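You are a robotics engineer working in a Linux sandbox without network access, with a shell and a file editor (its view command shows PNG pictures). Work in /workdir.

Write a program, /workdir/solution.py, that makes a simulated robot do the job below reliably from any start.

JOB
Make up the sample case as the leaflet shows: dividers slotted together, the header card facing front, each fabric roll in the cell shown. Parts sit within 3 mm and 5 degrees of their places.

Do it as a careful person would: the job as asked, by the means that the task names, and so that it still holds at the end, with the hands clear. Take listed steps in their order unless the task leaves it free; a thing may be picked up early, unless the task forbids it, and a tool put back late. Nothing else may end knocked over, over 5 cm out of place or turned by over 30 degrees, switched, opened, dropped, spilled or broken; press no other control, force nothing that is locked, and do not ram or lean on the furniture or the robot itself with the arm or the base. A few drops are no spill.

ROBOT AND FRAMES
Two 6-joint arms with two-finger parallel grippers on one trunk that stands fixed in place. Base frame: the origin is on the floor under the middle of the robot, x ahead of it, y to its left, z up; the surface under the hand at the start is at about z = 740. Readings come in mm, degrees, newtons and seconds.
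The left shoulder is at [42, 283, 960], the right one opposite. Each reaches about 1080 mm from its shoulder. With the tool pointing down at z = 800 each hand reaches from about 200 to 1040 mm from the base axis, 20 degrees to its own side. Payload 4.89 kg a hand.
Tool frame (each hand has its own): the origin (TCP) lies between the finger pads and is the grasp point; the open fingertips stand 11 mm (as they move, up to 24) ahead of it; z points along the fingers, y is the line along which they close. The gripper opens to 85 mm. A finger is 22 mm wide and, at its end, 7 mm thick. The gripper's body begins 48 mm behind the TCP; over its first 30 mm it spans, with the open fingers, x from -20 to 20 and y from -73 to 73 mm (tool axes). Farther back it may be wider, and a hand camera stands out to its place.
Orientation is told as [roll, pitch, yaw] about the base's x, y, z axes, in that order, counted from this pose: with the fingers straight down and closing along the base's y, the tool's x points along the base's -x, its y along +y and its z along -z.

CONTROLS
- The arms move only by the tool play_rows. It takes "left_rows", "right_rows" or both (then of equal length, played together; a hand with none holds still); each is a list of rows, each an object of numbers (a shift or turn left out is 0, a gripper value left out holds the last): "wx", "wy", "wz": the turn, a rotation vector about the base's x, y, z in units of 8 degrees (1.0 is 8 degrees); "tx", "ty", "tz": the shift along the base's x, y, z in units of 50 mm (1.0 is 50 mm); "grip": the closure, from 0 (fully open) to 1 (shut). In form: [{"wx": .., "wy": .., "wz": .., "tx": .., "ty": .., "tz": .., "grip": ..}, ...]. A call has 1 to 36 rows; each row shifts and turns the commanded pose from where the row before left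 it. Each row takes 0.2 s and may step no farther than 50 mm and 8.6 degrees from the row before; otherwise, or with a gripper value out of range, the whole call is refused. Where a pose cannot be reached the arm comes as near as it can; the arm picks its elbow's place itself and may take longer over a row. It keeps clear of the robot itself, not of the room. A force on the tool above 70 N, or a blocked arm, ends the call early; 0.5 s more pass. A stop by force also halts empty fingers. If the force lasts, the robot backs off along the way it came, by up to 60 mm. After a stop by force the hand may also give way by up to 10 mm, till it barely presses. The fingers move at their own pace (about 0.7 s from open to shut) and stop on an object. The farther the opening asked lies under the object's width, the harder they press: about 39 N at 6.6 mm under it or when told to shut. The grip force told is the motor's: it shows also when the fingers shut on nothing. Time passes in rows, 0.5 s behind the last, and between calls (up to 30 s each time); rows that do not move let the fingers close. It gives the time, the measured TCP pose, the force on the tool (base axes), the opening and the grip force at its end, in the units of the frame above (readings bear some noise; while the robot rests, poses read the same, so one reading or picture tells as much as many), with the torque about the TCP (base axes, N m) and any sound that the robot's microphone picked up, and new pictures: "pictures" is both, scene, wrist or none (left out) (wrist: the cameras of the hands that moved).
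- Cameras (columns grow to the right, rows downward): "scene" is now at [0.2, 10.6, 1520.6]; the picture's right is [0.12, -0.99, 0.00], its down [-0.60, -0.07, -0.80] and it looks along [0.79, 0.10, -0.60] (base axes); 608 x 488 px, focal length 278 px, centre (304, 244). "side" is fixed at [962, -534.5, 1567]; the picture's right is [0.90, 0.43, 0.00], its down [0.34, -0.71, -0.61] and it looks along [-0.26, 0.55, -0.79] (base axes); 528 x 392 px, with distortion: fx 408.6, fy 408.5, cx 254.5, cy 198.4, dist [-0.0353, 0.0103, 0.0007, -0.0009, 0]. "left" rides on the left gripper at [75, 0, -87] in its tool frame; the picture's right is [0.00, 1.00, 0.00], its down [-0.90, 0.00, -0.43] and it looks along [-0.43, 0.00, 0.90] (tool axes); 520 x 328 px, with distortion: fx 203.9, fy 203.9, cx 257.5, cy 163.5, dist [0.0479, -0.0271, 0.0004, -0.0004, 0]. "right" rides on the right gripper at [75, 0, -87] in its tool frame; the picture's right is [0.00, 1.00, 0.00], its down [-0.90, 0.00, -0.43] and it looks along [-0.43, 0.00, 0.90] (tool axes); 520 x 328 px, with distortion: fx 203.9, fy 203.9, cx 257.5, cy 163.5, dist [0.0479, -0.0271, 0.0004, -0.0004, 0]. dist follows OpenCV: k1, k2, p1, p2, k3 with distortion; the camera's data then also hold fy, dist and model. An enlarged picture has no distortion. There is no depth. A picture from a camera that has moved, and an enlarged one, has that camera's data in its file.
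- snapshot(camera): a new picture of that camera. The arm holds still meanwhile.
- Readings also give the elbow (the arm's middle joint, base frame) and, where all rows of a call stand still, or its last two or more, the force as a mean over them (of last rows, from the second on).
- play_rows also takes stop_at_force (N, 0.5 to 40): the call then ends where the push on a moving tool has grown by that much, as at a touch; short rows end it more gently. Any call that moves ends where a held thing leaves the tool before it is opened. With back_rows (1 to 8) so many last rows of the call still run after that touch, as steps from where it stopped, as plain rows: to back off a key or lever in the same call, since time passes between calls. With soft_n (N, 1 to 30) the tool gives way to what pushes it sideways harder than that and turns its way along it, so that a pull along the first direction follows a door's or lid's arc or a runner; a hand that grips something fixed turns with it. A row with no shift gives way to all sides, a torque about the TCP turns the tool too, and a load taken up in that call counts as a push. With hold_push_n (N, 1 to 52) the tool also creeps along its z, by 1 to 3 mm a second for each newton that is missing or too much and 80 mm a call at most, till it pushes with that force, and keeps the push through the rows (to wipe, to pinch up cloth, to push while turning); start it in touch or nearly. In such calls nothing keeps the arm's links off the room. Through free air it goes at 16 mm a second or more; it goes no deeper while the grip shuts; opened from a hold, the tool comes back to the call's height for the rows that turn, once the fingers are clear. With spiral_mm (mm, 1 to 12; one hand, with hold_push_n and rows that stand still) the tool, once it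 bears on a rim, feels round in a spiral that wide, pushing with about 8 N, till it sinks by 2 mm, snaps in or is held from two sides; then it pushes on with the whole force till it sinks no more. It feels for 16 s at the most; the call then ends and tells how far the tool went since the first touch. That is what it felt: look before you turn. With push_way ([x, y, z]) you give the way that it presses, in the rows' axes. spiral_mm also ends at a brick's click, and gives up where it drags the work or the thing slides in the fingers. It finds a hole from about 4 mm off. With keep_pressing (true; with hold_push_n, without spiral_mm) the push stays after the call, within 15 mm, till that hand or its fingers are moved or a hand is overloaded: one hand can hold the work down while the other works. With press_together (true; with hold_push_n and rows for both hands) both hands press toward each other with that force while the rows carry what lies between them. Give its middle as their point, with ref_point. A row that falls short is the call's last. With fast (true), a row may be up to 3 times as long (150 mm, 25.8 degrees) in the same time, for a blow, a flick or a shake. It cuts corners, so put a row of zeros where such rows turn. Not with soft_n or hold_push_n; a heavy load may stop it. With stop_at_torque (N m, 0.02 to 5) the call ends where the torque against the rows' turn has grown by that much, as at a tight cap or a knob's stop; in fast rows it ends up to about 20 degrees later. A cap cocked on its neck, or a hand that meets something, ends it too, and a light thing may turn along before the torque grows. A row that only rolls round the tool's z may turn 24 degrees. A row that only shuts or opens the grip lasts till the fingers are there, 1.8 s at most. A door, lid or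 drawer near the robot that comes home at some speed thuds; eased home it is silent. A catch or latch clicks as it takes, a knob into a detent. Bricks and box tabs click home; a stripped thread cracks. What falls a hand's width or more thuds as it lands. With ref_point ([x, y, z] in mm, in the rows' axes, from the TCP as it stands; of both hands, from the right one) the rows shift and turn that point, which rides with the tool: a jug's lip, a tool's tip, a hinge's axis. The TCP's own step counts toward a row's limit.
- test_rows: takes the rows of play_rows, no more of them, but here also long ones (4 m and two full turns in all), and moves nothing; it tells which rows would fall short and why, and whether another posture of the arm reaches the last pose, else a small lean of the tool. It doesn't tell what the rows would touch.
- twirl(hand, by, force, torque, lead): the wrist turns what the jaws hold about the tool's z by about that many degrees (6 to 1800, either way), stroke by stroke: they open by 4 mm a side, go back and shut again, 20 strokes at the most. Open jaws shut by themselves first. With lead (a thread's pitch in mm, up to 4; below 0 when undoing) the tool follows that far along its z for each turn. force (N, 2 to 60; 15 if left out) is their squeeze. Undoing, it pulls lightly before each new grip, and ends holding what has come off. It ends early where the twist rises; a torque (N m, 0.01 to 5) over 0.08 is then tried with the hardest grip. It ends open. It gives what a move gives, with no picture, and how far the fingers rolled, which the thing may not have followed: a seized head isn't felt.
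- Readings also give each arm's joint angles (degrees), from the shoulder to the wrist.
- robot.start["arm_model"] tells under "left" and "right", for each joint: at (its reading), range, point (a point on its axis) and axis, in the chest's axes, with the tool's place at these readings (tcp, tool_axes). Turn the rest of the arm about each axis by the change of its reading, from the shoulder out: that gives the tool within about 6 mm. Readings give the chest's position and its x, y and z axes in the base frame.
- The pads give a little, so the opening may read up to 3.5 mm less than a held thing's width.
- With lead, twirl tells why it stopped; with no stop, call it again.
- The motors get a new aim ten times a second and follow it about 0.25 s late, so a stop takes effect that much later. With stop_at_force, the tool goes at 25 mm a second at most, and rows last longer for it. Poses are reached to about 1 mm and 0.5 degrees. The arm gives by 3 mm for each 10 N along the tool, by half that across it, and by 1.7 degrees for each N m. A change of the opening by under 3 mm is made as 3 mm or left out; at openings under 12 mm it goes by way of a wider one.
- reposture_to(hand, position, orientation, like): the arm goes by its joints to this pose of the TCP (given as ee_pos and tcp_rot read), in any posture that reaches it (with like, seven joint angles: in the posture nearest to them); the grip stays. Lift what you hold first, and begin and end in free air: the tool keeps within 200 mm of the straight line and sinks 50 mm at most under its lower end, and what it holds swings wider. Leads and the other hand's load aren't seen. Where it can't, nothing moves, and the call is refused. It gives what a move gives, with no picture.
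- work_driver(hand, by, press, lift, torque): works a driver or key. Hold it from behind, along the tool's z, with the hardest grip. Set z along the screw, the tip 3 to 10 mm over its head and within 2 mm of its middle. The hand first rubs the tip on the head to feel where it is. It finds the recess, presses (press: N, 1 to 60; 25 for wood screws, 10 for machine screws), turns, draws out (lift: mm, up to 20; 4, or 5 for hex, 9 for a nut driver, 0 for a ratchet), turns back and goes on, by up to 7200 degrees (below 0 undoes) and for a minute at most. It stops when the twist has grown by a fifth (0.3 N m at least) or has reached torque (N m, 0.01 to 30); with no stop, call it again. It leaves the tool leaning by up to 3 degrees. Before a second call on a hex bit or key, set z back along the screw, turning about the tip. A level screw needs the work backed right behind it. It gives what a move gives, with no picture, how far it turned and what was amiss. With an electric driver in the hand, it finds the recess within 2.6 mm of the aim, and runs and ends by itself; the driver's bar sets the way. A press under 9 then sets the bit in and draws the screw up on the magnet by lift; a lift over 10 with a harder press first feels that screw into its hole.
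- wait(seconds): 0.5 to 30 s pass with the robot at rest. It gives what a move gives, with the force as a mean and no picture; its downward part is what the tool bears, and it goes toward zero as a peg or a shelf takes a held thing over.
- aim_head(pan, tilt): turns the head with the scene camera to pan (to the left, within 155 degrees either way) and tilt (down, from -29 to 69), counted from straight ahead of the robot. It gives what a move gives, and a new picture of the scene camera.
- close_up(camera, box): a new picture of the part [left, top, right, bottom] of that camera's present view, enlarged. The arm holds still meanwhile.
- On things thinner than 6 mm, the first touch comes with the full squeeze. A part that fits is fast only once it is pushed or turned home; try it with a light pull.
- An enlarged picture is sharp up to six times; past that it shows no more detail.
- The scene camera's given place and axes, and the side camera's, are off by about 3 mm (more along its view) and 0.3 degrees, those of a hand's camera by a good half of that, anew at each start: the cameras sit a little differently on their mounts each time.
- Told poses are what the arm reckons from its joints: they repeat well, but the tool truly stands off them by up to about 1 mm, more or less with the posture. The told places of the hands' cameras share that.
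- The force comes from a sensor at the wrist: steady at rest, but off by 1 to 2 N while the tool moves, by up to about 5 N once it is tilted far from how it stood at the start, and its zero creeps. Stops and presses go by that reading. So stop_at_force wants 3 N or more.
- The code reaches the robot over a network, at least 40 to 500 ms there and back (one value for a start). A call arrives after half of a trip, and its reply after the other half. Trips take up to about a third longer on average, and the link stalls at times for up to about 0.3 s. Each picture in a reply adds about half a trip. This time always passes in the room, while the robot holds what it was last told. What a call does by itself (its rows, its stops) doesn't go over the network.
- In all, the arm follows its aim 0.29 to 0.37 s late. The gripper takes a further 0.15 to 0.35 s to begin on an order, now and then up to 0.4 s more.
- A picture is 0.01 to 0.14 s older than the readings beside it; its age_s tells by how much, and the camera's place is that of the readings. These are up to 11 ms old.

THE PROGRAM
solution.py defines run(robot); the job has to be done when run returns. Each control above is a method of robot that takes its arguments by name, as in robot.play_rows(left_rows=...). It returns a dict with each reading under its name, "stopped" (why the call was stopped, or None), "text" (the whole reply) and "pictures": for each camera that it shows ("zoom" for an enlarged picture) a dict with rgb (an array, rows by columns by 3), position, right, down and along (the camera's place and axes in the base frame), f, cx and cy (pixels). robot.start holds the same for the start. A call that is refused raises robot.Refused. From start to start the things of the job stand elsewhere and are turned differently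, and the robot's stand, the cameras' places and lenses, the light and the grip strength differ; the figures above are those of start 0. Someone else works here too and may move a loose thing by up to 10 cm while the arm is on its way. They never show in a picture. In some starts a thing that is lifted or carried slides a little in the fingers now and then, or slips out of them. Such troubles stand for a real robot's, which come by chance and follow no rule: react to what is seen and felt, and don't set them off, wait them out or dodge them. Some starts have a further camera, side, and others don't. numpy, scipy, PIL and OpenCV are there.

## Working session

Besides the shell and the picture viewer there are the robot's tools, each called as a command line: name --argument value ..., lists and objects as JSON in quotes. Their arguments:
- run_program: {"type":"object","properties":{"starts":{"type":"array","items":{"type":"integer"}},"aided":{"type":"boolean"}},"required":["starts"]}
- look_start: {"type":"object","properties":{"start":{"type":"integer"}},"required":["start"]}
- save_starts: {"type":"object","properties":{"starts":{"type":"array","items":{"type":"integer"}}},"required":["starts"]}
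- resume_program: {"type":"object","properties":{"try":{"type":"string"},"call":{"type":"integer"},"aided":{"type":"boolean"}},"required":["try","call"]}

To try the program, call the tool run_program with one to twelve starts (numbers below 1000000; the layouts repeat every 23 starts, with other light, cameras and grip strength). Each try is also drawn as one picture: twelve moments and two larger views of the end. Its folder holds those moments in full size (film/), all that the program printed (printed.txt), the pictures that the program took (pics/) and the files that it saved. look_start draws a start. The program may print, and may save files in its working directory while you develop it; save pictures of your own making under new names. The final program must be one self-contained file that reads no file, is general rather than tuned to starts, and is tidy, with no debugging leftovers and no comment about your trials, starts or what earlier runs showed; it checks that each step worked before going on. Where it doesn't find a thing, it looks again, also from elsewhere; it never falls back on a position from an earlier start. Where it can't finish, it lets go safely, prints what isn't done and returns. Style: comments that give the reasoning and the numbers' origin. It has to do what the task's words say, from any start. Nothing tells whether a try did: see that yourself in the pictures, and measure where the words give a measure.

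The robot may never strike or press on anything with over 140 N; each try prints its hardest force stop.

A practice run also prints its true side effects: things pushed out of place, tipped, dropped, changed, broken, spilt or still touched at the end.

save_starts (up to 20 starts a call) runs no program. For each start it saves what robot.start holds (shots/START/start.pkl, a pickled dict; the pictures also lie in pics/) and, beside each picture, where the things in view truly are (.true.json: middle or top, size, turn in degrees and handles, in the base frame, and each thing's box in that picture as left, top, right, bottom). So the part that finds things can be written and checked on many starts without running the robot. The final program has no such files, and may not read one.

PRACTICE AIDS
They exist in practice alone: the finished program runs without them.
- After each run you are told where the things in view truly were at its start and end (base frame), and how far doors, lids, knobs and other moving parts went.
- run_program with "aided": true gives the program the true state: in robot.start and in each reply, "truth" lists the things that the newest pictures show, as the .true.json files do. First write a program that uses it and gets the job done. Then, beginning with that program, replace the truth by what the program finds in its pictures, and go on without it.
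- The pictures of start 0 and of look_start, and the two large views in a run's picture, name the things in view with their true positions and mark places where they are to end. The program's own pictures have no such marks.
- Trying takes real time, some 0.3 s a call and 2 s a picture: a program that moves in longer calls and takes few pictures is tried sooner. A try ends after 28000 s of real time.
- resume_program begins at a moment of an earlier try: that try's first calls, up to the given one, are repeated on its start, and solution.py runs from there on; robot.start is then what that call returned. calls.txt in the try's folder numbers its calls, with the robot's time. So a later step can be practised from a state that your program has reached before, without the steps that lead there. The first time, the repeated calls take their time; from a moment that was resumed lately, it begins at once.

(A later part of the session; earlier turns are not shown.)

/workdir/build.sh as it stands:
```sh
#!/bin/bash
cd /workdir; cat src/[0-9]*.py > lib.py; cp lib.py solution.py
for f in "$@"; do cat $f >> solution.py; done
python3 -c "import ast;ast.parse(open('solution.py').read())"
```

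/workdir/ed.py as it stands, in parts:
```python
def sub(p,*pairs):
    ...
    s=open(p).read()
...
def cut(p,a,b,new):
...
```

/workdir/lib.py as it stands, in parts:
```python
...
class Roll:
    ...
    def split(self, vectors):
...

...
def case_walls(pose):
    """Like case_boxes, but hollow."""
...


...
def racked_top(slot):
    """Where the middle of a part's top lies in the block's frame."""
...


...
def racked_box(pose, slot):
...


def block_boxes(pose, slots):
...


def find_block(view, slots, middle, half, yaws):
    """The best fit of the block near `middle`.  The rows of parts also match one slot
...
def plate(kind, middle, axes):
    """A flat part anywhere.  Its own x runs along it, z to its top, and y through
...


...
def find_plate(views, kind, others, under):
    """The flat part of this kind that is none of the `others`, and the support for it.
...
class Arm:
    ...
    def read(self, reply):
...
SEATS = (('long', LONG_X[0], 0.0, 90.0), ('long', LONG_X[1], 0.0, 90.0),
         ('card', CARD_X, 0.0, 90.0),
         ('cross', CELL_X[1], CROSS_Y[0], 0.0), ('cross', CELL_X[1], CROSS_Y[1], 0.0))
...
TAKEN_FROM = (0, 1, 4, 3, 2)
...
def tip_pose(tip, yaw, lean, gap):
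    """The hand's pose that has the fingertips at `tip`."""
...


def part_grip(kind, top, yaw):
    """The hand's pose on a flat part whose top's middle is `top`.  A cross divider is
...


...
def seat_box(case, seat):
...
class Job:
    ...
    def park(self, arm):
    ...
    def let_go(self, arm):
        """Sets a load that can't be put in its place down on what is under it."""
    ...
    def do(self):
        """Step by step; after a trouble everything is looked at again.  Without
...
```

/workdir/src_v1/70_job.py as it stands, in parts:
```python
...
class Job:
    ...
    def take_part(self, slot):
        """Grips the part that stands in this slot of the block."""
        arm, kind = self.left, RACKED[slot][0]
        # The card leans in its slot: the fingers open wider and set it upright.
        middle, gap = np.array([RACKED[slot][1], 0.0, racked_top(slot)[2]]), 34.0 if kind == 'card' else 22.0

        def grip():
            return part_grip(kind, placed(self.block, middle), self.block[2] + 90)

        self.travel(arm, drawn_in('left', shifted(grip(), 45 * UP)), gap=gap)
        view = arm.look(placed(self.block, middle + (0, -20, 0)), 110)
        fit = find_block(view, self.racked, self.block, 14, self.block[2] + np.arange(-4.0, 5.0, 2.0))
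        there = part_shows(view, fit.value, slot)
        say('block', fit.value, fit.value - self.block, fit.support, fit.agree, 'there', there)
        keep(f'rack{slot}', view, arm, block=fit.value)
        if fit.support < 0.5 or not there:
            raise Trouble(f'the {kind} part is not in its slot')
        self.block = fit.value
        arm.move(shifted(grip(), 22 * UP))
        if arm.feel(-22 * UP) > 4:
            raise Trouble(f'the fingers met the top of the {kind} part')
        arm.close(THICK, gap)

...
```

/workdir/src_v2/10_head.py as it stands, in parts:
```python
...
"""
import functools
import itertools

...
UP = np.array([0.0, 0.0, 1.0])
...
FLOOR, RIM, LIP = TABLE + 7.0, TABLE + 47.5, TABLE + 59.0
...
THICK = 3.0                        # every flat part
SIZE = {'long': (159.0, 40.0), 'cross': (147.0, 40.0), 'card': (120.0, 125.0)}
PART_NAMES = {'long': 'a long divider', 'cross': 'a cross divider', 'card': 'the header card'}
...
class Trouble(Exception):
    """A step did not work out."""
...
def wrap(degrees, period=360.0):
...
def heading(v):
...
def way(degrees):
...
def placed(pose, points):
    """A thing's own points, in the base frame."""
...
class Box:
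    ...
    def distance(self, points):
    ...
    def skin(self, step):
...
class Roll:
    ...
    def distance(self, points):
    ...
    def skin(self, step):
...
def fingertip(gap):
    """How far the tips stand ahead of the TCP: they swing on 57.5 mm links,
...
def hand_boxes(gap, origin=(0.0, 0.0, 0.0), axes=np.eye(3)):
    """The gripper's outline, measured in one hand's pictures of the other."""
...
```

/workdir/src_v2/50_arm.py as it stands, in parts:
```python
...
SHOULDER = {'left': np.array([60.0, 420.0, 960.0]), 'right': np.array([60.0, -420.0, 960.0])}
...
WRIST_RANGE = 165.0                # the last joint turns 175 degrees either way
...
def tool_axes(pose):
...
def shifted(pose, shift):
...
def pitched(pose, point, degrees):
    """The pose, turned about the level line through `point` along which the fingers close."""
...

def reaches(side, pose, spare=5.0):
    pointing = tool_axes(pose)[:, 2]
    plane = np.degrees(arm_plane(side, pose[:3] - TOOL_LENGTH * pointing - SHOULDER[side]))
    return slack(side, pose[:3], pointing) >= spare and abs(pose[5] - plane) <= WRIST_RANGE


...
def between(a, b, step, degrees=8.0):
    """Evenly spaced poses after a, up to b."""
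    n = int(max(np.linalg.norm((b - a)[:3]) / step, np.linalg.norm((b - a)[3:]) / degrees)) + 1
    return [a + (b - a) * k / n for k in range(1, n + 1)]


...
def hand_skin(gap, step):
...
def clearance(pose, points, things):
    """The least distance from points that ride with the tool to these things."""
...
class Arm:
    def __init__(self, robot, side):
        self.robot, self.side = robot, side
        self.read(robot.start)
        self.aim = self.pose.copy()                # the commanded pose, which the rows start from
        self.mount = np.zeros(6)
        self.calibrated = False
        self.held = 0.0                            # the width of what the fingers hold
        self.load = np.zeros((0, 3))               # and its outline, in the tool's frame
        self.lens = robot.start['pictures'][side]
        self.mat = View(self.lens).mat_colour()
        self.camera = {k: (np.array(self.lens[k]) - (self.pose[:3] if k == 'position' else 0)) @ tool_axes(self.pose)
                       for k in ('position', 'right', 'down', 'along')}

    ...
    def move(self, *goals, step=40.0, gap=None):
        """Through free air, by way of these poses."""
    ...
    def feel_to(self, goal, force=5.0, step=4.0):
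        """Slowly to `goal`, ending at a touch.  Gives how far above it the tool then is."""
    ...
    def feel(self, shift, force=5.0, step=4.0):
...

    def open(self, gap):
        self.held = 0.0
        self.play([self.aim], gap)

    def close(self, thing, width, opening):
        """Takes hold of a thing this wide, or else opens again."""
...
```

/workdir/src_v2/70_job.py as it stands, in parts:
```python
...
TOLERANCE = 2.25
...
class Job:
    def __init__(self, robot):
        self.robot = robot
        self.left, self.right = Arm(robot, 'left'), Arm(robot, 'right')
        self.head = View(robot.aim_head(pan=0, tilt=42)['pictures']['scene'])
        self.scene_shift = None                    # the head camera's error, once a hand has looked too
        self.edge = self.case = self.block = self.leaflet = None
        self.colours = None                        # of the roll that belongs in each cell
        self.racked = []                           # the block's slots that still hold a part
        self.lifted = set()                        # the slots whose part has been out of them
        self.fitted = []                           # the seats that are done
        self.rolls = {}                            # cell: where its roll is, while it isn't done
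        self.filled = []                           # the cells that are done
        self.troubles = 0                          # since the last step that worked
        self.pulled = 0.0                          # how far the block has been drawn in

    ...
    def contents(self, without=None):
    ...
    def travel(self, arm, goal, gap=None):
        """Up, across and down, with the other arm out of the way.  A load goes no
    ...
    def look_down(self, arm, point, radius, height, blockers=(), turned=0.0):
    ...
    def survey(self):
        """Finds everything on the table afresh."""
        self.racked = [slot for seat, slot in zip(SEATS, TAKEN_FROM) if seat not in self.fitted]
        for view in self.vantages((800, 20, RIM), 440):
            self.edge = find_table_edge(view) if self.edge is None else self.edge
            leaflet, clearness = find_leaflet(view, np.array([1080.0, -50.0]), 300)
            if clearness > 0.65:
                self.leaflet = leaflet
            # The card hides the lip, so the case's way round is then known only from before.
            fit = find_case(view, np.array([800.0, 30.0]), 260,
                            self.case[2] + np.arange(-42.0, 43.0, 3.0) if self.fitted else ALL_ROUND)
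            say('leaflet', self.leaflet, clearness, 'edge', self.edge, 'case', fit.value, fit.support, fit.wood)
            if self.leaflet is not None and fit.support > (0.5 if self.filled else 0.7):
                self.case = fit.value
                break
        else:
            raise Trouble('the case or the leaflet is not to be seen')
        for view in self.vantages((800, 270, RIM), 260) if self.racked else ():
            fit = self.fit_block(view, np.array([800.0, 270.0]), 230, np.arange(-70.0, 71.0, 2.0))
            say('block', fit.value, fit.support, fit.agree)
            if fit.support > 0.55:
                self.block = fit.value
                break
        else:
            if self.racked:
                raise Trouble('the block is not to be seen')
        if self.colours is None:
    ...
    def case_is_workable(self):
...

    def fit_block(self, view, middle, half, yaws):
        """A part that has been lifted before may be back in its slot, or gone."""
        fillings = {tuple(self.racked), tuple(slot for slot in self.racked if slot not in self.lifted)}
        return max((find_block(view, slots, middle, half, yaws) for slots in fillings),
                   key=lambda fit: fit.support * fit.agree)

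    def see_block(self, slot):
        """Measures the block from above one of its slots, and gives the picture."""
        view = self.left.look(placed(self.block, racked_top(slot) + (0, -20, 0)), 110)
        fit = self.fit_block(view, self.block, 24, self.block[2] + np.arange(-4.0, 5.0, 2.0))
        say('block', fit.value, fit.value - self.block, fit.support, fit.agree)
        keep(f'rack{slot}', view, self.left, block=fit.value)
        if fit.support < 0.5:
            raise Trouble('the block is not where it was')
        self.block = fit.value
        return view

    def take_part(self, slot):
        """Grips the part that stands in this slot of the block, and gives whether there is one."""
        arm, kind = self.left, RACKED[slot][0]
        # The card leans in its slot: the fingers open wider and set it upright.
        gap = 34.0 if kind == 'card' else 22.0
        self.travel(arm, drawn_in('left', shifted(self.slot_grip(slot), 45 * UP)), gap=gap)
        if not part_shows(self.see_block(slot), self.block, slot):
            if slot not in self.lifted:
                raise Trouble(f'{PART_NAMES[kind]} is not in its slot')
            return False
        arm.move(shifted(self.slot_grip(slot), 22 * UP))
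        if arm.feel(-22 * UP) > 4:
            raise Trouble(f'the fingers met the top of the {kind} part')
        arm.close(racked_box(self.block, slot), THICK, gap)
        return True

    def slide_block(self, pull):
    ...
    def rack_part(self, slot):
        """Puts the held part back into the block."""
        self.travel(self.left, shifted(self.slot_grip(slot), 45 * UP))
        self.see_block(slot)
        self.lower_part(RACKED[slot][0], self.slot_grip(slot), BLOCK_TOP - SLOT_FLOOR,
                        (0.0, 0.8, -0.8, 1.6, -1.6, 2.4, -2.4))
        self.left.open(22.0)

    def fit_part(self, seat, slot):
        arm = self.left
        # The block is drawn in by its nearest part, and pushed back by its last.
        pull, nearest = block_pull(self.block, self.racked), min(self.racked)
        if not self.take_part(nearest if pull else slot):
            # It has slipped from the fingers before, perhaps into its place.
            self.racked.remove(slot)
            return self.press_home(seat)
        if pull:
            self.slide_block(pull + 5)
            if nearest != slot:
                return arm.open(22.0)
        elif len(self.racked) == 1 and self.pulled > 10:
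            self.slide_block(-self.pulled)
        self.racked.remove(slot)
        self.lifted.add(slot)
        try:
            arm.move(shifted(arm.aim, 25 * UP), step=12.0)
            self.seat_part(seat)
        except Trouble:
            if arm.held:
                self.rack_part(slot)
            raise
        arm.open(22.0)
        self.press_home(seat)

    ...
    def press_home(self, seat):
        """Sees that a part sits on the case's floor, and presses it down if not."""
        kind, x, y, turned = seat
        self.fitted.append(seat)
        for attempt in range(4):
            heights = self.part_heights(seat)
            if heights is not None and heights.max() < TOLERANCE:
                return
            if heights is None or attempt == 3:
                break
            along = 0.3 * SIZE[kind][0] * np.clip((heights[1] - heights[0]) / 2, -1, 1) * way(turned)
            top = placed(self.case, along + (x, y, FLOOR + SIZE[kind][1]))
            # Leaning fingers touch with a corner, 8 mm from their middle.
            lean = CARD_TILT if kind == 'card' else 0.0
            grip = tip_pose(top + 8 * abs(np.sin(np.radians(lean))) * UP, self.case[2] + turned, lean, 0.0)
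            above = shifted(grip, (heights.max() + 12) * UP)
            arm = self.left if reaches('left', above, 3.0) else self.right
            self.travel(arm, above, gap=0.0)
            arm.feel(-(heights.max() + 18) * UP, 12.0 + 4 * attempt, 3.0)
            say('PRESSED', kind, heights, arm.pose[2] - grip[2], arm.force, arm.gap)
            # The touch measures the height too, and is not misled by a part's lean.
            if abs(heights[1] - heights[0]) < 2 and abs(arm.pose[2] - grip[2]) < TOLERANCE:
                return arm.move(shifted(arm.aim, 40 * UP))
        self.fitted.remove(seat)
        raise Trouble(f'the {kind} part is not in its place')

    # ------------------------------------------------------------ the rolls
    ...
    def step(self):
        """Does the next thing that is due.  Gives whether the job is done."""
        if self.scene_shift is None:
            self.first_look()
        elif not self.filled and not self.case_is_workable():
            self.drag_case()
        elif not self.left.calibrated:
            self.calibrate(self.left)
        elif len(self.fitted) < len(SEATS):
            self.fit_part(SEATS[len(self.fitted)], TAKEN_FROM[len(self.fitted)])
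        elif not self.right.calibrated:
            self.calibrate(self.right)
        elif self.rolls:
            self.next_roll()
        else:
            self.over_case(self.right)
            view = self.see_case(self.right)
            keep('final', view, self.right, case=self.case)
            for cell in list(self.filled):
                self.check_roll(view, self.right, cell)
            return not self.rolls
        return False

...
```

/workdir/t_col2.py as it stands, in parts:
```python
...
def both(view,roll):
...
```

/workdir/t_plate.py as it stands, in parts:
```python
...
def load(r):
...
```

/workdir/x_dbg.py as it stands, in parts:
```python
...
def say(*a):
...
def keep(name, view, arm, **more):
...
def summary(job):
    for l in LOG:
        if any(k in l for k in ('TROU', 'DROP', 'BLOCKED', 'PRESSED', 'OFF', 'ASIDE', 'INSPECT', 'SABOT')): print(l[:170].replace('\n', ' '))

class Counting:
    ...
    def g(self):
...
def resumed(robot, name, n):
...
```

```bash
cd /workdir && cat > src/65_grips.py <<'EOF'


# ---------------------------------------------------------------- grips on a flat part that has fallen

# The hand's pose in the part's own frame, the width between the fingers, and their opening before.
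Grip = collections.namedtuple('Grip', 'pose width opening')
# The hands pass a part to each other here: over the table, above the card, in easy reach of both.
MEETING = np.array([700.0, 0.0, 960.0])
MEETING_PLAY = 30.0                # how much wider than the part the taking hand opens


def usual_grips(kind):
    """A divider is the same from both sides, the card is not."""
    return [Grip(part_grip(kind, SIZE[kind][1] / 2 * UP, yaw), THICK, 22.0)
            for yaw in ((0.0,) if kind == 'card' else (0.0, 180.0))]


def other_grips(kind):
    """Grips by the faces, all round a part, and on a divider also by its two long
    edges.  The card would buckle if it were taken so."""
    x, z = np.array(SIZE[kind]) / 2
    grips = []
    for (depth, opening), lean, edge, yaw in itertools.product(((14.0, 22.0), (7.0, 12.0)), (0.0, 25.0, -25.0),
                                                               (0.0, 90.0, 180.0, 270.0), (0.0, 180.0)):
        along, out = (z, x) if edge % 180 else (x, z)
        for place in (0.0, 0.4, -0.4, 0.8, -0.8)[:5 if along > 30 else 1]:
            pose = tip_pose((place * along, 0.0, out - depth), yaw, lean, THICK)
            grips.append(Grip(pitched(pose, np.zeros(3), edge), THICK, opening))
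    for place, face, yaw in itertools.product((0.0, 0.5, -0.5, 0.9, -0.9), (1, -1), (0.0, 180.0)):
        pose = np.array([place * x, face * (THICK / 2 + fingertip(2 * z)), 0.0, -90.0 * face, yaw, 0.0])
        grips += [Grip(pose, 2 * z, 2 * z + 9)] if kind != 'card' else []
    return grips


def hand_pose(side, part, grip, back=0.0):
    """A hand's pose for a grip on a part, or `back` mm before it."""
    axes = part.axes @ tool_axes(grip.pose)
    position = part.middle + part.axes @ grip.pose[:3] - back * axes[:, 2]
    roll, pitch, yaw = Rotation.from_matrix(axes * (-1, 1, -1)).as_euler('xyz', degrees=True)
    outward = heading(position - SHOULDER[side])
    return np.array([*position, roll, pitch, outward + wrap(yaw - outward)])


def grip_room(side, part, grip, things):
    """The room round a hand that comes down beside a part and takes it."""
    if (part.axes @ tool_axes(grip.pose))[2, 2] > -0.57:       # a lean of 55 degrees
        return -99.0
    poses = [hand_pose(side, part, grip, back) for back in (0.0, 20.0, 40.0)]
    poses.append(shifted(poses[-1], 40 * UP))
    if not all(reaches(side, pose, 3.0, 145.0) for pose in poses):
        return -99.0
    near = [thing for thing in things if thing.distance(poses[0][:3]) < 190]
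    return min(clearance(pose, hand_skin(grip.opening, 5.0), near) for pose in poses)


def meeting(kind, left, right):
    """How to hold a part so that both hands can have these grips on it, each leaning
    in from its own side; None if they can't.  Hands nearer in line would touch at
    the wrists, and hands that faced each other would stretch the wrists straight."""
    pointing = np.array([tool_axes(grip.pose)[:, 2] for grip in (left, right)])
    if abs(pointing[0] @ pointing[1]) > 0.45:                  # 63 to 117 degrees
        return None
    axes = Rotation.align_vectors([(0, -1, -1), (0, 1, -1)], pointing)[0].as_matrix()
    part = plate(kind, MEETING - axes @ (left.pose + right.pose)[:3] / 2, axes)
    for backs in ((0.0, 0.0), (40.0, 0.0), (0.0, 40.0)):
        a, b = hand_pose('left', part, left, backs[0]), hand_pose('right', part, right, backs[1])
        other = hand_boxes(right.width + MEETING_PLAY, b[:3], tool_axes(b))
        if (not reaches('left', a, 3.0, 145.0) or not reaches('right', b, 3.0, 145.0)
                or clearance(a, hand_skin(left.width + MEETING_PLAY, 10.0), other) < 25):
            return None
    return part


def plan_retrieval(kind, part, things):
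    """The grips, as (side, grip), by which a fallen part gets into the left hand's
    usual grip.  Room round the first grip counts most, then few changes of hand."""
    usual, others = usual_grips(kind), other_grips(kind)
    firsts = ([('left', grip, 0) for grip in usual] + [('right', grip, 1) for grip in usual + others]
              + [('left', grip, 2) for grip in others])
    rooms = [grip_room(side, part, grip, things) for side, grip, _ in firsts]
    for room, (side, first, changes) in sorted(zip(rooms, firsts), key=lambda way: way[1][2] - 2 * min(way[0], 3.0)):
        if room < 1:
            continue
        if changes == 0:
            return [(side, first)]
        for middle, last in itertools.product([first] if changes == 1 else others, usual):
            if meeting(kind, last, middle) and (changes == 1 or meeting(kind, first, middle)):
                return [('left', first), ('right', middle), ('left', last)][2 - changes:]
    return None
EOF
cat > /tmp/e2.py <<'EOF'
from ed import *
sub('10_head.py','import functools\n','import collections\nimport functools\n')
sub('50_arm.py','def reaches(side, pose, spare=5.0):','def reaches(side, pose, spare=5.0, wrist=WRIST_RANGE):',
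'abs(pose[5] - plane) <= WRIST_RANGE','abs(pose[5] - plane) <= wrist',
'''    n = int(max(np.linalg.norm((b - a)[:3]) / step, np.linalg.norm((b - a)[3:]) / degrees)) + 1
''','''    roll, pitch, yaw = np.abs(b - a)[3:]           # at a steep pitch, roll and yaw add up
    n = int(max(np.linalg.norm((b - a)[:3]) / step, np.hypot(roll + yaw, pitch) / degrees)) + 1
''',
'''        self.load = np.zeros((0, 3))               # and its outline, in the tool's frame
''','''        self.load = np.zeros((0, 3))               # and its outline, in the tool's frame
        self.released = None                       # where it last let go of something, or lost it
''',
'''    def open(self, gap):
        self.held = 0.0
''','''    def open(self, gap):
        self.held, self.released = 0.0, self.pose[:3] if self.held else self.released
''')
sub('70_job.py',
'''        self.lifted = set()                        # the slots whose part has been out of them
''','''        self.astray = False                        # whether the part that is due has left its slot
''',
'''        self.racked = [slot for seat, slot in zip(SEATS, TAKEN_FROM) if seat not in self.fitted]
''','''        self.racked = list(TAKEN_FROM[len(self.fitted) + self.astray:])
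''',
"fit = self.fit_block(view, np.array([800.0, 270.0])","fit = find_block(view, self.racked, np.array([800.0, 270.0])",
"fit = self.fit_block(view, self.block, 24,","fit = find_block(view, self.racked, self.block, 24,",
'''        """Grips the part that stands in this slot of the block, and gives whether there is one."""
''','''        """Grips the part that stands in this slot of the block."""
''',
'''            if slot not in self.lifted:
                raise Trouble(f'{PART_NAMES[kind]} is not in its slot')
            return False
''','''            self.astray = slot == TAKEN_FROM[len(self.fitted)]
            raise Trouble(f'{PART_NAMES[kind]} is not in its slot')
''',
'''        arm.close(racked_box(self.block, slot), THICK, gap)
        return True
''','''        arm.close(racked_box(self.block, slot), THICK, gap)
''',
'''        self.left.open(22.0)

''','''        self.left.open(22.0)
        self.astray, self.racked = False, self.racked + [slot]

''',
'''        if not self.take_part(nearest if pull else slot):
            # It has slipped from the fingers before, perhaps into its place.
            self.racked.remove(slot)
            return self.press_home(seat)
''','''        self.take_part(nearest if pull else slot)
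''',
'''        self.lifted.add(slot)
''','''        self.astray = True
''',
'''        arm.open(22.0)
        self.press_home(seat)
''','''        arm.open(22.0)
        self.press_home(seat)
''',
'''            if heights is not None and heights.max() < TOLERANCE:
                return
            if heights is None or attempt == 3:
                break
''','''            if heights is not None and heights.max() < TOLERANCE:
                self.astray = False
                return
            # One that stands far askew has an end on the rim, and can't be pressed in.
            if heights is None or attempt == 3 or abs(heights[1] - heights[0]) > 24:
                break
''',
'''                return arm.move(shifted(arm.aim, 40 * UP))
        self.fitted.remove(seat)
        raise Trouble(f'the {kind} part is not in its place')
''','''                self.astray = False
                return arm.move(shifted(arm.aim, 40 * UP))
        self.fitted.remove(seat)
        raise Trouble(f'the {kind} part is not in its place')

    # ------------------------------------------------------------ a flat part that has fallen

    def find_part(self, seat, slot):
        """Looks from four sides where a hand lost the part, then at its slot and its seat."""
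        origin, places = placed(self.block, racked_top(slot)), []
        others = block_boxes(self.block, self.racked)[1:] + self.contents() + case_walls(self.case)[:-1]
        for end in (arm.released for arm in (self.left, self.right) if arm.released is not None):
            # A hand goes on a little before it stops.
            places.append(end + min(0.5, 50 / np.linalg.norm(origin - end)) * (origin - end))
        for place in places + [origin, placed(self.case, (*seat[1:3], 0.0))]:
            views = [self.look_down(self.left, np.append(place[:2], RIM - 18), 170, 1000.0, (), turned)
                     for turned in (-135.0, -45.0, 45.0, 135.0)]
            for k, view in enumerate(views): keep(f'side{k}', view, self.left, case=self.case, block=self.block, racked=self.racked, fitted=self.fitted, kind=seat[0], slot=slot, truth=[])
            part, support = find_plate(views, seat[0], others, block_boxes(self.block, []))
            say('STRAY', support, *((part.middle, part.axes[:, 0], part.axes[:, 2]) if part else ()))
            if support > 0.75:
                return part
        return None

    def grasp(self, arm, part, grip):
        """Takes a part from just before it, and gives the grip as it has turned out."""
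        goal = hand_pose(arm.side, part, grip)
        arm.feel_to(goal, 4.0)
        if np.linalg.norm((arm.pose - goal)[:3]) > 4:
            raise Trouble('the fingers met something on their way to a fallen part')
        # By its edges, the part is taken as deep as what lies under it allows.
        if grip.width > THICK:
            arm.feel(9 * tool_axes(goal)[:, 2], 3.0, 2.0)
        say('grasp', arm.side, goal, arm.pose - goal, arm.force)
        grip = grip._replace(pose=np.append((arm.pose[:3] - part.middle) @ part.axes, grip.pose[3:]))
        arm.close(part, grip.width, grip.opening)
        return grip

    def hand_over(self, giver, taker, part, held, grip):
        """Holds a part out so that the other hand can take this grip on it."""
        self.travel(giver, hand_pose(giver.side, part, held))
        grip = grip._replace(opening=grip.width + MEETING_PLAY)
        taker.move(*[hand_pose(taker.side, part, grip, back) for back in (150.0, 25.0)], gap=grip.opening)
        try:
            grip = self.grasp(taker, part, grip)
            giver.open(held.width + MEETING_PLAY)
        finally:
            empty = taker if giver.held else giver
            empty.move(shifted(empty.aim, -150 * tool_axes(empty.aim)[:, 2]))
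        return grip

    def recover_part(self, seat, slot):
        """Gets a part that has fallen back into its slot, which also sets it straight."""
        kind, part = seat[0], self.find_part(seat, slot)
        if part is None or np.linalg.norm(part.middle - racked_box(self.block, slot).middle) < 5:
            self.astray, self.racked = False, self.racked + [slot]
            return self.fit_part(seat, slot)
        if seat_box(self.case, seat).distance(part.skin(20.0)).max() < 5:
            return self.press_home(seat)
        things = case_walls(self.case) + self.things()[2:]
        grips = plan_retrieval(kind, part, things)
        say('GRIPS', grips)
        if not grips:
            raise Trouble(f'there is no room for the fingers round the fallen {kind} part')
        (side, held), arms = grips[0], {'left': self.left, 'right': self.right}
        self.travel(arms[side], hand_pose(side, part, held, 40.0), gap=held.opening)
        held = self.grasp(arms[side], part, held)
        arms[side].move(shifted(arms[side].aim, 25 * UP), step=8.0)
        for (giver, planned), (taker, grip) in zip(grips, grips[1:]):
            part = meeting(kind, *((planned, grip) if giver == 'left' else (grip, planned)))
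            held = self.hand_over(arms[giver], arms[taker], part, held, grip)
        self.rack_part(slot)
''',
'''        elif not self.filled and not self.case_is_workable():
''','''        elif self.astray:
            self.recover_part(SEATS[len(self.fitted)], TAKEN_FROM[len(self.fitted)])
        elif not self.filled and not self.case_is_workable():
''')
cut('70_job.py','    def fit_block(self','    def see_block','')
EOF
PYTHONPATH=. python /tmp/e2.py && ./build.sh x_dbg.py && cat > t_grip.py <<'EOF'
from t_plate import *
for r in sorted(glob.glob('runs/027_*')):
    d,views=load(r); kind=d['kind']
    part=plate(kind,*pickle.load(open(r+'/found.pk','rb')))
    things=block_boxes(d['block'],[s for s in d['racked'] if s!=d['slot']])+[seat_box(d['case'],s) for s in d['fitted']]+case_walls(d['case'])
    t=time.time(); g=plan_retrieval(kind,part,things)
    print(r,kind,round(time.time()-t,1), g and round(grip_room(g[0][0],part,g[0][1],things),1), g and hand_pose(g[0][0],part,g[0][1]))
    for s,x in g or []: print('    ',s,x.pose,x.width,x.opening)
    for a,b in zip(g or [],(g or [])[1:]):
        L,R=(a[1],b[1]) if a[0]=='left' else (b[1],a[1]); p=meeting(kind,L,R); print('        ',hand_pose('left',p,L),hand_pose('right',p,R))
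EOF
python t_grip.py; ls runs/027_start112; tail -5 runs/027_start112/log.txt; tail -4 runs/027_start112/calls.txt | cut -c1-200
```

```text
runs/027_start112 cross 0.2 6.0 [741.63  46.78 813.91  -0.18  -0.14   1.33]
     left [  0.    24.14   0.   -90.     0.     0.  ] 40.0 49.0
     right [83.86  0.    0.    0.   90.    0.  ] 3.0 22.0
     left [ 6.    0.   28.36  0.    0.    0.  ] 3.0 22.0
         [700.    38.18 938.89  -0.   -45.   -90.  ] [700.   -38.18 981.11  45.     0.     0.  ]
         [700.    37.55 942.5   -0.   -45.   -90.  ] [700.   -37.55 977.5   -0.    45.   -90.  ]
runs/027_start113 long 0.2 11.3 [795.25 236.24 814.65   0.63   0.79 -86.  ]
     left [  0.   -24.14   0.    90.     0.     0.  ] 40.0 49.0
     right [-89.86   0.     0.     0.    90.   180.  ] 3.0 22.0
     left [ 0.    0.   28.36  0.    0.    0.  ] 3.0 22.0
         [700.    40.31 936.76   0.    45.    90.  ] [700.   -40.31 983.24  45.     0.     0.  ]
         [700.    41.8  938.26   0.    45.    90.  ] [700.   -41.8  981.74   0.    45.   -90.  ]
runs/027_start114 cross 0.8 28.7 [740.15  96.82 840.54   2.05 -36.67  46.36]
     right [ 81.58  -0.    10.3    0.   295.   180.  ] 3.0 22.0
     left [ 6.    0.   28.36  0.    0.    0.  ] 3.0 22.0
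         [700.    36.72 947.31  -0.   -32.5  -90.  ] [700.   -36.72 972.69   0.   -32.5   90.  ]
runs/027_start115 cross 1.4 20.3 [ 741.7   129.42  796.74   16.45    8.89 -103.14]
     left [29.4   0.   30.36  0.    0.    0.  ] 3.0 22.0
     right [-83.86   0.     0.     0.    90.   180.  ] 3.0 22.0
     left [ 6.    0.   28.36  0.    0.    0.  ] 3.0 22.0
         [700.    50.78 930.69   0.    45.    90.  ] [700.   -50.78 989.31   0.    45.   -90.  ]
         [700.    41.8  938.26   0.    45.    90.  ] [700.   -41.8  981.74   0.    45.   -90.  ]
runs/027_start116 long 1.0 37.7 [809.77 180.55 823.46   0.47 -11.19 -89.66]
     left [ 0.    0.   28.36  0.    0.    0.  ] 3.0 22.0
runs/027_start117 long 0.2 15.6 [753.18 301.06 801.72   6.63  -9.11 -98.5 ]
     left [  0.    24.14   0.   -90.     0.     0.  ] 40.0 49.0
     right [89.86  0.    0.    0.   90.    0.  ] 3.0 22.0
     left [ 0.    0.   28.36  0.    0.    0.  ] 3.0 22.0
         [700.    40.31 936.76  -0.   -45.   -90.  ] [700.   -40.31 983.24  45.     0.    -0.  ]
         [700.    41.8  938.26  -0.   -45.   -90.  ] [700.   -41.8  981.74  -0.    45.   -90.  ]
runs/027_start118 cross 0.6 25.2 [ 896.05  290.67  809.48    0.17   -0.04 -130.52]
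     left [ 6.    0.   28.36  0.    0.    0.  ] 3.0 22.0
runs/027_start119 cross 0.1 5.3 [826.77 178.66 786.76   0.38  -0.1  -83.23]
     left [  0.    24.14   0.   -90.     0.     0.  ] 40.0 49.0
     right [83.86  0.    0.    0.   90.    0.  ] 3.0 22.0
     left [ 6.    0.   28.36  0.    0.    0.  ] 3.0 22.0
         [700.    38.18 938.89  -0.   -45.   -90.  ] [700.   -38.18 981.11  45.     0.     0.  ]
         [700.    37.55 942.5   -0.   -45.   -90.  ] [700.   -37.55 977.5   -0.    45.   -90.  ]
runs/027_start120 card 0.0 None None
runs/027_start121 cross 0.2 5.3 [755.98 -96.2  813.85  -1.42   0.16  27.58]
     left [  0.    24.14   0.   -90.     0.     0.  ] 40.0 49.0
     right [83.86  0.    0.    0.   90.    0.  ] 3.0 22.0
     left [ 6.    0.   28.36  0.    0.    0.  ] 3.0 22.0
         [700.    38.18 938.89  -0.   -45.   -90.  ] [700.   -38.18 981.11  45.     0.     0.  ]
         [700.    37.55 942.5   -0.   -45.   -90.  ] [700.   -37.55 977.5   -0.    45.   -90.  ]
runs/027_start122 cross 0.2 4.3 [ 839.55  103.17  805.27   14.16  -11.57 -137.1 ]
     left [  0.    24.14   0.   -90.     0.     0.  ] 40.0 49.0
     right [83.86  0.    0.    0.   90.    0.  ] 3.0 22.0
     left [ 6.    0.   28.36  0.    0.    0.  ] 3.0 22.0
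         [700.    38.18 938.89  -0.   -45.   -90.  ] [700.   -38.18 981.11  45.     0.     0.  ]
         [700.    37.55 942.5   -0.   -45.   -90.  ] [700.   -37.55 977.5   -0.    45.   -90.  ]
runs/027_start123 cross 1.1 13.0 [754.28 154.26 797.29  -0.17  -0.    85.9 ]
     left [ 6.    0.   28.36  0.    0.    0.  ] 3.0 22.0
calls.txt
film
film.png
found.pk
held0.pkl
held1.pkl
held2.pkl
held3.pkl
inspect.pkl
log.txt
lost.pkl
pics
printed.txt
rack0.pkl
rack1.pkl
rack2.pkl
rack3.pkl
rack4.pkl
seated1.pkl
seated2.pkl
seated3.pkl
seated4.pkl
side0.pkl
side1.pkl
side2.pkl
side3.pkl
solution.py
state1.sav
state101.sav
state109.sav
state115.sav
state17.sav
state38.sav
state59.sav
state7.sav
state80.sav
state9.sav
fallen [(array([890.,   1., 833.]), np.float64(0.49), np.float32(0.15)), (array([883.,  18., 832.]), np.float64(0.68), np.float32(0.13))]
rough 3 [939.24  20.8  767.43] 43.32 0.9
fallen [(array([909.,  22., 772.]), np.float64(0.97), np.float32(0.6)), (array([909.,  22., 772.]), np.float64(0.97), np.float32(0.58)), (array([909.,  21., 773.]), np.float64(0.95), 1.0)]
INSPECT 3 [908.59  21.35 773.36] 0.09 0.95
CALL 115 step
122 230.7 s play_rows
123 231.0 s close_up
124 234.8 s play_rows
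125 235.1 s close_up
```

```bash
cd /workdir && for r in runs/027_* runs/022_* runs/025_start98 runs/026_start106; do echo $r $(grep -A3 -m1 -E "SABOT|DROP" $r/log.txt | grep -m1 survey) $(grep -c . $r/calls.txt); done; sed -n 107,111p runs/027_start112/calls.txt; ls runs | tail -3; cat > x_resume.py <<'EOF'

# practice only: carries on from a saved state
import glob, os, re
def find_state(start):
    best = []
    for f in glob.glob('/workdir/runs/*/state*.sav'):
        r, n = f.split('/')[-2], int(re.findall(r'state(\d+)', f)[0])
        if not os.path.exists(f'/workdir/runs/{r}/calls.txt'): continue
        for l in open(f'/workdir/runs/{r}/calls.txt'):
            w = l.split()
            if w and w[0] == str(n) and abs(float(w[1]) - start['t']) < 1.5:
                s = pickle.load(open(f, 'rb'))
                best.append((sum(np.linalg.norm(s[a][1]['pose'][:3] - start[a + '_ee_pos']) for a in ('left', 'right')) + abs(float(w[1]) - start['t']), r, n))
    return min(best)[1:]
def run(robot):
    name, n = find_state(robot.start); print('resumed', name, n)
    job = resumed(robot, name, n); robot = job.robot
    if not hasattr(job, 'astray'):
        job.astray = True; job.right.released = None; job.left.released = getattr(job, 'stop_at', job.left.pose[:3])
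    if not hasattr(job, 'troubles'): job.troubles = 1
    for a in (job.left, job.right): a.read(robot.start)
    step, goal = job.step, len(job.fitted) + 1
    job.step = lambda: step() or (len(job.fitted) >= goal and not FULL)
    try: job.do(); print('RECOVERED')
    except (Trouble, robot.Refused) as t: print('FAILED', t)
    for arm in (job.left, job.right): job.let_go(arm); job.park(arm)
    summary(job)
FULL = False
EOF
sed -i "s/'INSPECT', 'SABOT')/'INSPECT', 'SABOT', 'STRAY', 'grasp', 'SHORT')/" x_dbg.py; ./build.sh x_dbg.py x_resume.py
```

```text
runs/027_start112 CALL 109 survey 125
runs/027_start113 CALL 55 survey 68
runs/027_start114 CALL 99 survey 112
runs/027_start115 CALL 83 survey 96
runs/027_start116 CALL 45 survey 58
runs/027_start117 CALL 62 survey 75
runs/027_start118 CALL 109 survey 122
runs/027_start119 CALL 118 survey 131
runs/027_start120 CALL 76 survey 89
runs/027_start121 CALL 122 survey 135
runs/027_start122 CALL 112 survey 125
runs/027_start123 CALL 157 survey 170
runs/022_start46 CALL 23 survey 63
runs/022_start47 CALL 109 survey 116
runs/022_start48 CALL 56 survey 63
runs/022_start49 CALL 26 survey 33
runs/022_start50 CALL 76 survey 83
runs/022_start51 CALL 41 survey 48
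runs/022_start55 CALL 56 survey 63
runs/022_start56 CALL 60 survey 67
runs/022_start57 CALL 25 survey 32
runs/022_start58 CALL 35 survey 42
runs/022_start60 CALL 41 survey 48
runs/022_start61 CALL 90 survey 97
runs/025_start98 CALL 34 survey 69
runs/026_start106 109
107 183.8 s play_rows
108 187.5 s play_rows
109 189.1 s wait
110 193.4 s play_rows
111 193.7 s close_up
027_start121
027_start122
027_start123
```

resume_program --try "027_start113" --call 55 --aided true

```text
start 113: the program crashed; ended at 123 s after 0 calls; force stops 0; side effects: none; picture: runs/028_start113/film.png
truly, at the start (base frame, mm): sample case middle [842.0, 121.0, 769.0], turned -100.0 degrees; long divider middle [711.0, 382.0, 768.0], turned -111.0 degrees; cross divider middle [786.0, 353.0, 768.0], turned -111.0 degrees; long divider middle [748.0, 368.0, 768.0], turned -111.0 degrees; cross divider middle [823.0, 339.0, 768.0], turned -111.0 degrees; header card middle [858.0, 326.0, 810.0], turned -111.0 degrees; fabric roll middle [816.0, -106.0, 775.0], turned -81.0 degrees; fabric roll middle [985.0, -86.0, 775.0], turned -104.0 degrees; fabric roll middle [695.0, -21.0, 775.0], turned -141.0 degrees; fabric roll middle [906.0, -60.0, 775.0], turned -84.0 degrees; fabric roll middle [748.0, -264.0, 775.0], turned -13.0 degrees; fabric roll middle [878.0, -160.0, 775.0], turned -87.0 degrees; fabric roll middle [687.0, -152.0, 775.0], turned -66.0 degrees; fabric roll middle [839.0, -236.0, 775.0], turned -93.0 degrees; fabric roll middle [764.0, -27.0, 775.0], turned -100.0 degrees; slotted block middle [786.0, 353.0, 750.0], turned -111.0 degrees
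truly, at the end (base frame, mm): sample case middle [840.0, 120.0, 769.0], turned -95.0 degrees; long divider middle [859.0, 119.0, 767.0], turned -95.0 degrees; cross divider middle [786.0, 353.0, 768.0], turned -111.0 degrees; long divider middle [796.0, 236.0, 789.0], turned -86.0 degrees; cross divider middle [824.0, 339.0, 768.0], turned -111.0 degrees; header card middle [858.0, 326.0, 810.0], turned -111.0 degrees; fabric roll middle [816.0, -106.0, 775.0], turned -81.0 degrees; fabric roll middle [985.0, -86.0, 775.0], turned -104.0 degrees; fabric roll middle [695.0, -21.0, 775.0], turned -141.0 degrees; fabric roll middle [906.0, -60.0, 775.0], turned -84.0 degrees; fabric roll middle [748.0, -264.0, 775.0], turned -13.0 degrees; fabric roll middle [878.0, -160.0, 775.0], turned -87.0 degrees; fabric roll middle [687.0, -152.0, 775.0], turned -66.0 degrees; fabric roll middle [839.0, -236.0, 775.0], turned -93.0 degrees; fabric roll middle [764.0, -27.0, 775.0], turned -100.0 degrees; slotted block middle [786.0, 353.0, 750.0], turned -111.0 degrees
resumed 027_start113 55
Traceback (most recent call last):
  File "solution.py", line 2354, in run
    try: job.do(); print('RECOVERED')
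         ~~~~~~^^
  File "solution.py", line 2244, in do
    self.survey()
    ~~~~~~~~~~~^^
  File "solution.py", line 2321, in g
    pickle.dump(plain({k: v for k, v in self.__dict__.items() if k != 'robot'}), open(f'state{self.robot.n}.sav', 'wb'))
    ~~~~~~~~~~~^^^^^^^^^^^^^^^^^^^^^^^^^^^^^^^^^^^^^^^^^^^^^^^^^^^^^^^^^^^^^^^^^^^^^^^^^^^^^^^^^^^^^^^^^^^^^^^^^^^^^^^^^
AttributeError: Can't get local object 'run.<locals>.<lambda>'
```

```bash
cd /workdir && rm -f runs/028_start113/state*.sav && sed -i "s/if k != 'robot'}), open(f'state/if k not in ('robot', 'step')}), open(f'state/" x_dbg.py && ./build.sh x_dbg.py x_resume.py; cat runs/028_start113/calls.txt | tail -3
```

```text
53 117.4 s play_rows
54 121.3 s play_rows
55 123.1 s wait
```

resume_program --try "027_start113" --call 55 --aided true

```text
start 113: the program ran to its end; ended at 279 s after 61 calls; force stops 0; side effects: none; picture: runs/029_start113/film.png
truly, at the start (base frame, mm): sample case middle [842.0, 121.0, 769.0], turned -100.0 degrees; long divider middle [711.0, 382.0, 768.0], turned -111.0 degrees; cross divider middle [786.0, 353.0, 768.0], turned -111.0 degrees; long divider middle [748.0, 368.0, 768.0], turned -111.0 degrees; cross divider middle [823.0, 339.0, 768.0], turned -111.0 degrees; header card middle [858.0, 326.0, 810.0], turned -111.0 degrees; fabric roll middle [816.0, -106.0, 775.0], turned -81.0 degrees; fabric roll middle [985.0, -86.0, 775.0], turned -104.0 degrees; fabric roll middle [695.0, -21.0, 775.0], turned -141.0 degrees; fabric roll middle [906.0, -60.0, 775.0], turned -84.0 degrees; fabric roll middle [748.0, -264.0, 775.0], turned -13.0 degrees; fabric roll middle [878.0, -160.0, 775.0], turned -87.0 degrees; fabric roll middle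 [687.0, -152.0, 775.0], turned -66.0 degrees; fabric roll middle [839.0, -236.0, 775.0], turned -93.0 degrees; fabric roll middle [764.0, -27.0, 775.0], turned -100.0 degrees; slotted block middle [786.0, 353.0, 750.0], turned -111.0 degrees
truly, at the end (base frame, mm): sample case middle [840.0, 120.0, 769.0], turned -95.0 degrees; long divider middle [859.0, 119.0, 767.0], turned -95.0 degrees; cross divider middle [786.0, 353.0, 768.0], turned -111.0 degrees; long divider middle [812.0, 122.0, 767.0], turned 85.0 degrees; cross divider middle [823.0, 339.0, 768.0], turned -111.0 degrees; header card middle [857.0, 327.0, 810.0], turned -111.0 degrees; fabric roll middle [816.0, -106.0, 775.0], turned -81.0 degrees; fabric roll middle [985.0, -86.0, 775.0], turned -104.0 degrees; fabric roll middle [695.0, -21.0, 775.0], turned -141.0 degrees; fabric roll middle [906.0, -60.0, 775.0], turned -84.0 degrees; fabric roll middle [748.0, -264.0, 775.0], turned -13.0 degrees; fabric roll middle [878.0, -160.0, 775.0], turned -87.0 degrees; fabric roll middle [687.0, -152.0, 775.0], turned -66.0 degrees; fabric roll middle [839.0, -236.0, 775.0], turned -93.0 degrees; fabric roll middle [764.0, -27.0, 775.0], turned -100.0 degrees
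resumed 027_start113 55
RECOVERED
STRAY 0.92 [795.56 236.7  790.36] [ 0.07 -1.   -0.01] [1.   0.07 0.02]
grasp left [795.03 236.39 814.5    1.29   0.65 -85.98] [ 0.47 -0.29 -9.8  -0.29 -0.25  0.08] [ 0.2 -0.1  0.7]
grasp right [700.   -40.31 983.24  45.     0.     0.  ] [-0.2  -0.09 -0.84  0.1  -0.2   0.1 ] [ 2.2 -1.7 -1.2]
grasp left [700.    41.8  938.26   0.    45.    90.  ] [ 0.4   1.2  -0.26 -0.   -0.   -0.2 ] [-0.9  0.4 -0.2]
```

resume_program --try "027_start112" --call 109

```text
start 112: the program ran to its end; ended at 345 s after 65 calls; force stops 0; side effects: none; picture: runs/030_start112/film.png
truly, at the start (base frame, mm): sample case middle [764.0, 74.0, 769.0], turned -96.0 degrees; long divider middle [681.0, 298.0, 768.0], turned -104.0 degrees; cross divider middle [759.0, 278.0, 768.0], turned -104.0 degrees; long divider middle [720.0, 288.0, 768.0], turned -104.0 degrees; cross divider middle [797.0, 268.0, 768.0], turned -104.0 degrees; header card middle [833.0, 259.0, 810.0], turned -104.0 degrees; fabric roll middle [800.0, -169.0, 775.0], turned -95.0 degrees; fabric roll middle [872.0, -256.0, 775.0], turned -127.0 degrees; fabric roll middle [635.0, -72.0, 775.0], turned -82.0 degrees; fabric roll middle [908.0, 19.0, 775.0], turned -66.0 degrees; fabric roll middle [667.0, -170.0, 775.0], turned 91.0 degrees; fabric roll middle [891.0, -168.0, 775.0], turned -82.0 degrees; fabric roll middle [737.0, -154.0, 775.0], turned -78.0 degrees; fabric roll middle [760.0, -256.0, 775.0], turned -119.0 degrees; fabric roll middle [848.0, -77.0, 775.0], turned -80.0 degrees; slotted block middle [759.0, 278.0, 750.0], turned -104.0 degrees
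truly, at the end (base frame, mm): sample case middle [764.0, 74.0, 769.0], turned -96.0 degrees; long divider middle [783.0, 72.0, 767.0], turned -96.0 degrees; cross divider middle [757.0, 48.0, 767.0], turned 174.0 degrees; long divider middle [736.0, 76.0, 767.0], turned -96.0 degrees; cross divider middle [762.0, 100.0, 767.0], turned 174.0 degrees; header card middle [841.0, 67.0, 809.0], turned -96.0 degrees; fabric roll middle [800.0, -169.0, 775.0], turned -95.0 degrees; fabric roll middle [872.0, -256.0, 775.0], turned -127.0 degrees; fabric roll middle [635.0, -72.0, 775.0], turned -82.0 degrees; fabric roll middle [908.0, 19.0, 775.0], turned -66.0 degrees; fabric roll middle [667.0, -170.0, 775.0], turned 91.0 degrees; fabric roll middle [891.0, -168.0, 775.0], turned -82.0 degrees; fabric roll middle [737.0, -154.0, 775.0], turned -78.0 degrees; fabric roll middle [760.0, -256.0, 775.0], turned -119.0 degrees; fabric roll middle [848.0, -77.0, 775.0], turned -80.0 degrees
resumed 027_start112 109
RECOVERED
INSPECT 3 [908.64  21.45 773.35] 0.1 0.95
STRAY 0.86 [741.4   46.67 790.11] [1.   0.02 0.  ] [ 0.02 -1.    0.  ]
grasp left [741.34  46.7  814.25  -0.07  -0.12   1.35] [-0.44 -0.9  -5.85  0.07  0.22  0.15] [-0.4  0.   2. ]
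grasp right [700.   -38.18 981.11  45.     0.     0.  ] [ 0.6  -0.32  0.49 -0.1   0.2  -0.  ] [0.5 0.4 0.6]
grasp left [700.    37.55 942.5   -0.   -45.   -90.  ] [ 0.9  -0.55 -1.   -0.1  -0.2  -0.2 ] [-0.4 -1.   0.9]
```

resume_program --try "027_start114" --call 99

```text
start 114: the program ran to its end; ended at 313 s after 58 calls; force stops 0; side effects: none; picture: runs/031_start114/film.png
truly, at the start (base frame, mm): sample case middle [801.0, 43.0, 769.0], turned -12.0 degrees; long divider middle [680.0, 269.0, 768.0], turned -88.0 degrees; cross divider middle [760.0, 272.0, 768.0], turned -88.0 degrees; long divider middle [720.0, 271.0, 768.0], turned -88.0 degrees; cross divider middle [800.0, 273.0, 768.0], turned -88.0 degrees; header card middle [837.0, 275.0, 810.0], turned -88.0 degrees; fabric roll middle [845.0, -181.0, 775.0], turned -103.0 degrees; fabric roll middle [943.0, -266.0, 775.0], turned -76.0 degrees; fabric roll middle [706.0, -99.0, 775.0], turned -103.0 degrees; fabric roll middle [913.0, -112.0, 775.0], turned -85.0 degrees; fabric roll middle [733.0, -242.0, 775.0], turned -155.0 degrees; fabric roll middle [908.0, -184.0, 775.0], turned -83.0 degrees; fabric roll middle [775.0, -130.0, 775.0], turned -70.0 degrees; fabric roll middle [854.0, -256.0, 775.0], turned -92.0 degrees; fabric roll middle [842.0, -96.0, 775.0], turned -7.0 degrees; slotted block middle [760.0, 272.0, 750.0], turned -88.0 degrees
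truly, at the end (base frame, mm): sample case middle [799.0, 44.0, 769.0], turned -65.0 degrees; long divider middle [816.0, 52.0, 767.0], turned -65.0 degrees; cross divider middle [761.0, 272.0, 768.0], turned -88.0 degrees; long divider middle [774.0, 32.0, 767.0], turned -65.0 degrees; cross divider middle [784.0, 65.0, 767.0], turned 25.0 degrees; header card middle [870.0, 77.0, 809.0], turned -65.0 degrees; fabric roll middle [845.0, -181.0, 775.0], turned -103.0 degrees; fabric roll middle [943.0, -266.0, 775.0], turned -76.0 degrees; fabric roll middle [706.0, -99.0, 775.0], turned -103.0 degrees; fabric roll middle [913.0, -112.0, 775.0], turned -85.0 degrees; fabric roll middle [733.0, -242.0, 775.0], turned -155.0 degrees; fabric roll middle [908.0, -184.0, 775.0], turned -83.0 degrees; fabric roll middle [775.0, -130.0, 775.0], turned -70.0 degrees; fabric roll middle [854.0, -256.0, 775.0], turned -92.0 degrees; fabric roll middle [842.0, -96.0, 775.0], turned -7.0 degrees
resumed 027_start114 99
RECOVERED
STRAY 0.97 [784.42 147.3  792.39] [-0.58 -0.66  0.47] [0.34 0.33 0.88]
grasp right [740.28  96.98 840.14   2.13 -36.66  46.26] [ 0.72  0.52  0.86  0.07  0.06 -0.06] [-1.   1.4  1.7]
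grasp left [700.    36.72 947.31  -0.   -32.5  -90.  ] [ 0.6   0.08 -0.01  0.1   0.2  -0.4 ] [ 0.9 -1.4 -0.1]
```

resume_program --try "027_start115" --call 83

```text
start 115: the program ran to its end; ended at 296 s after 60 calls; force stops 0; side effects: none; picture: runs/032_start115/film.png
truly, at the start (base frame, mm): sample case middle [789.0, -10.0, 769.0], turned -101.0 degrees; long divider middle [647.0, 182.0, 768.0], turned -57.0 degrees; cross divider middle [714.0, 226.0, 768.0], turned -57.0 degrees; long divider middle [680.0, 204.0, 768.0], turned -57.0 degrees; cross divider middle [747.0, 248.0, 768.0], turned -57.0 degrees; header card middle [778.0, 269.0, 810.0], turned -57.0 degrees; fabric roll middle [735.0, -219.0, 775.0], turned -89.0 degrees; fabric roll middle [891.0, -292.0, 775.0], turned -79.0 degrees; fabric roll middle [646.0, -127.0, 775.0], turned -95.0 degrees; fabric roll middle [831.0, -163.0, 775.0], turned -94.0 degrees; fabric roll middle [611.0, -289.0, 775.0], turned -86.0 degrees; fabric roll middle [931.0, -217.0, 775.0], turned -113.0 degrees; fabric roll middle [619.0, -230.0, 775.0], turned -87.0 degrees; fabric roll middle [683.0, -308.0, 775.0], turned 111.0 degrees; fabric roll middle [721.0, -163.0, 775.0], turned -92.0 degrees; slotted block middle [714.0, 226.0, 750.0], turned -57.0 degrees
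truly, at the end (base frame, mm): sample case middle [789.0, -9.0, 769.0], turned -100.0 degrees; long divider middle [808.0, -12.0, 767.0], turned -100.0 degrees; cross divider middle [713.0, 226.0, 768.0], turned -57.0 degrees; long divider middle [761.0, -4.0, 767.0], turned -100.0 degrees; cross divider middle [789.0, 17.0, 767.0], turned -11.0 degrees; header card middle [865.0, -22.0, 809.0], turned -101.0 degrees; fabric roll middle [735.0, -219.0, 775.0], turned -89.0 degrees; fabric roll middle [891.0, -292.0, 775.0], turned -79.0 degrees; fabric roll middle [646.0, -127.0, 775.0], turned -95.0 degrees; fabric roll middle [831.0, -163.0, 775.0], turned -94.0 degrees; fabric roll middle [611.0, -289.0, 775.0], turned -86.0 degrees; fabric roll middle [931.0, -217.0, 775.0], turned -113.0 degrees; fabric roll middle [619.0, -230.0, 775.0], turned -87.0 degrees; fabric roll middle [683.0, -308.0, 775.0], turned 111.0 degrees; fabric roll middle [721.0, -163.0, 775.0], turned -92.0 degrees
resumed 027_start115 83
RECOVERED
STRAY 0.9 [757.7  160.07 771.86] [-0.23 -0.96 -0.16] [-0.31 -0.09  0.95]
grasp left [ 741.81  129.23  795.99   16.11    9.14 -103.21] [ 1.29  0.27 -0.89 -0.11 -0.24 -0.19] [ 1.1 -0.3 -0.4]
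grasp right [700.   -50.78 989.31   0.    45.   -90.  ] [-0.3  -0.42  0.09  0.1   0.    0.2 ] [-1.1  2.6  1.9]
grasp left [700.    41.8  938.26   0.    45.    90.  ] [0.5  0.8  0.24 0.2  0.1  0.1 ] [-2.3 -0.9  1. ]
```

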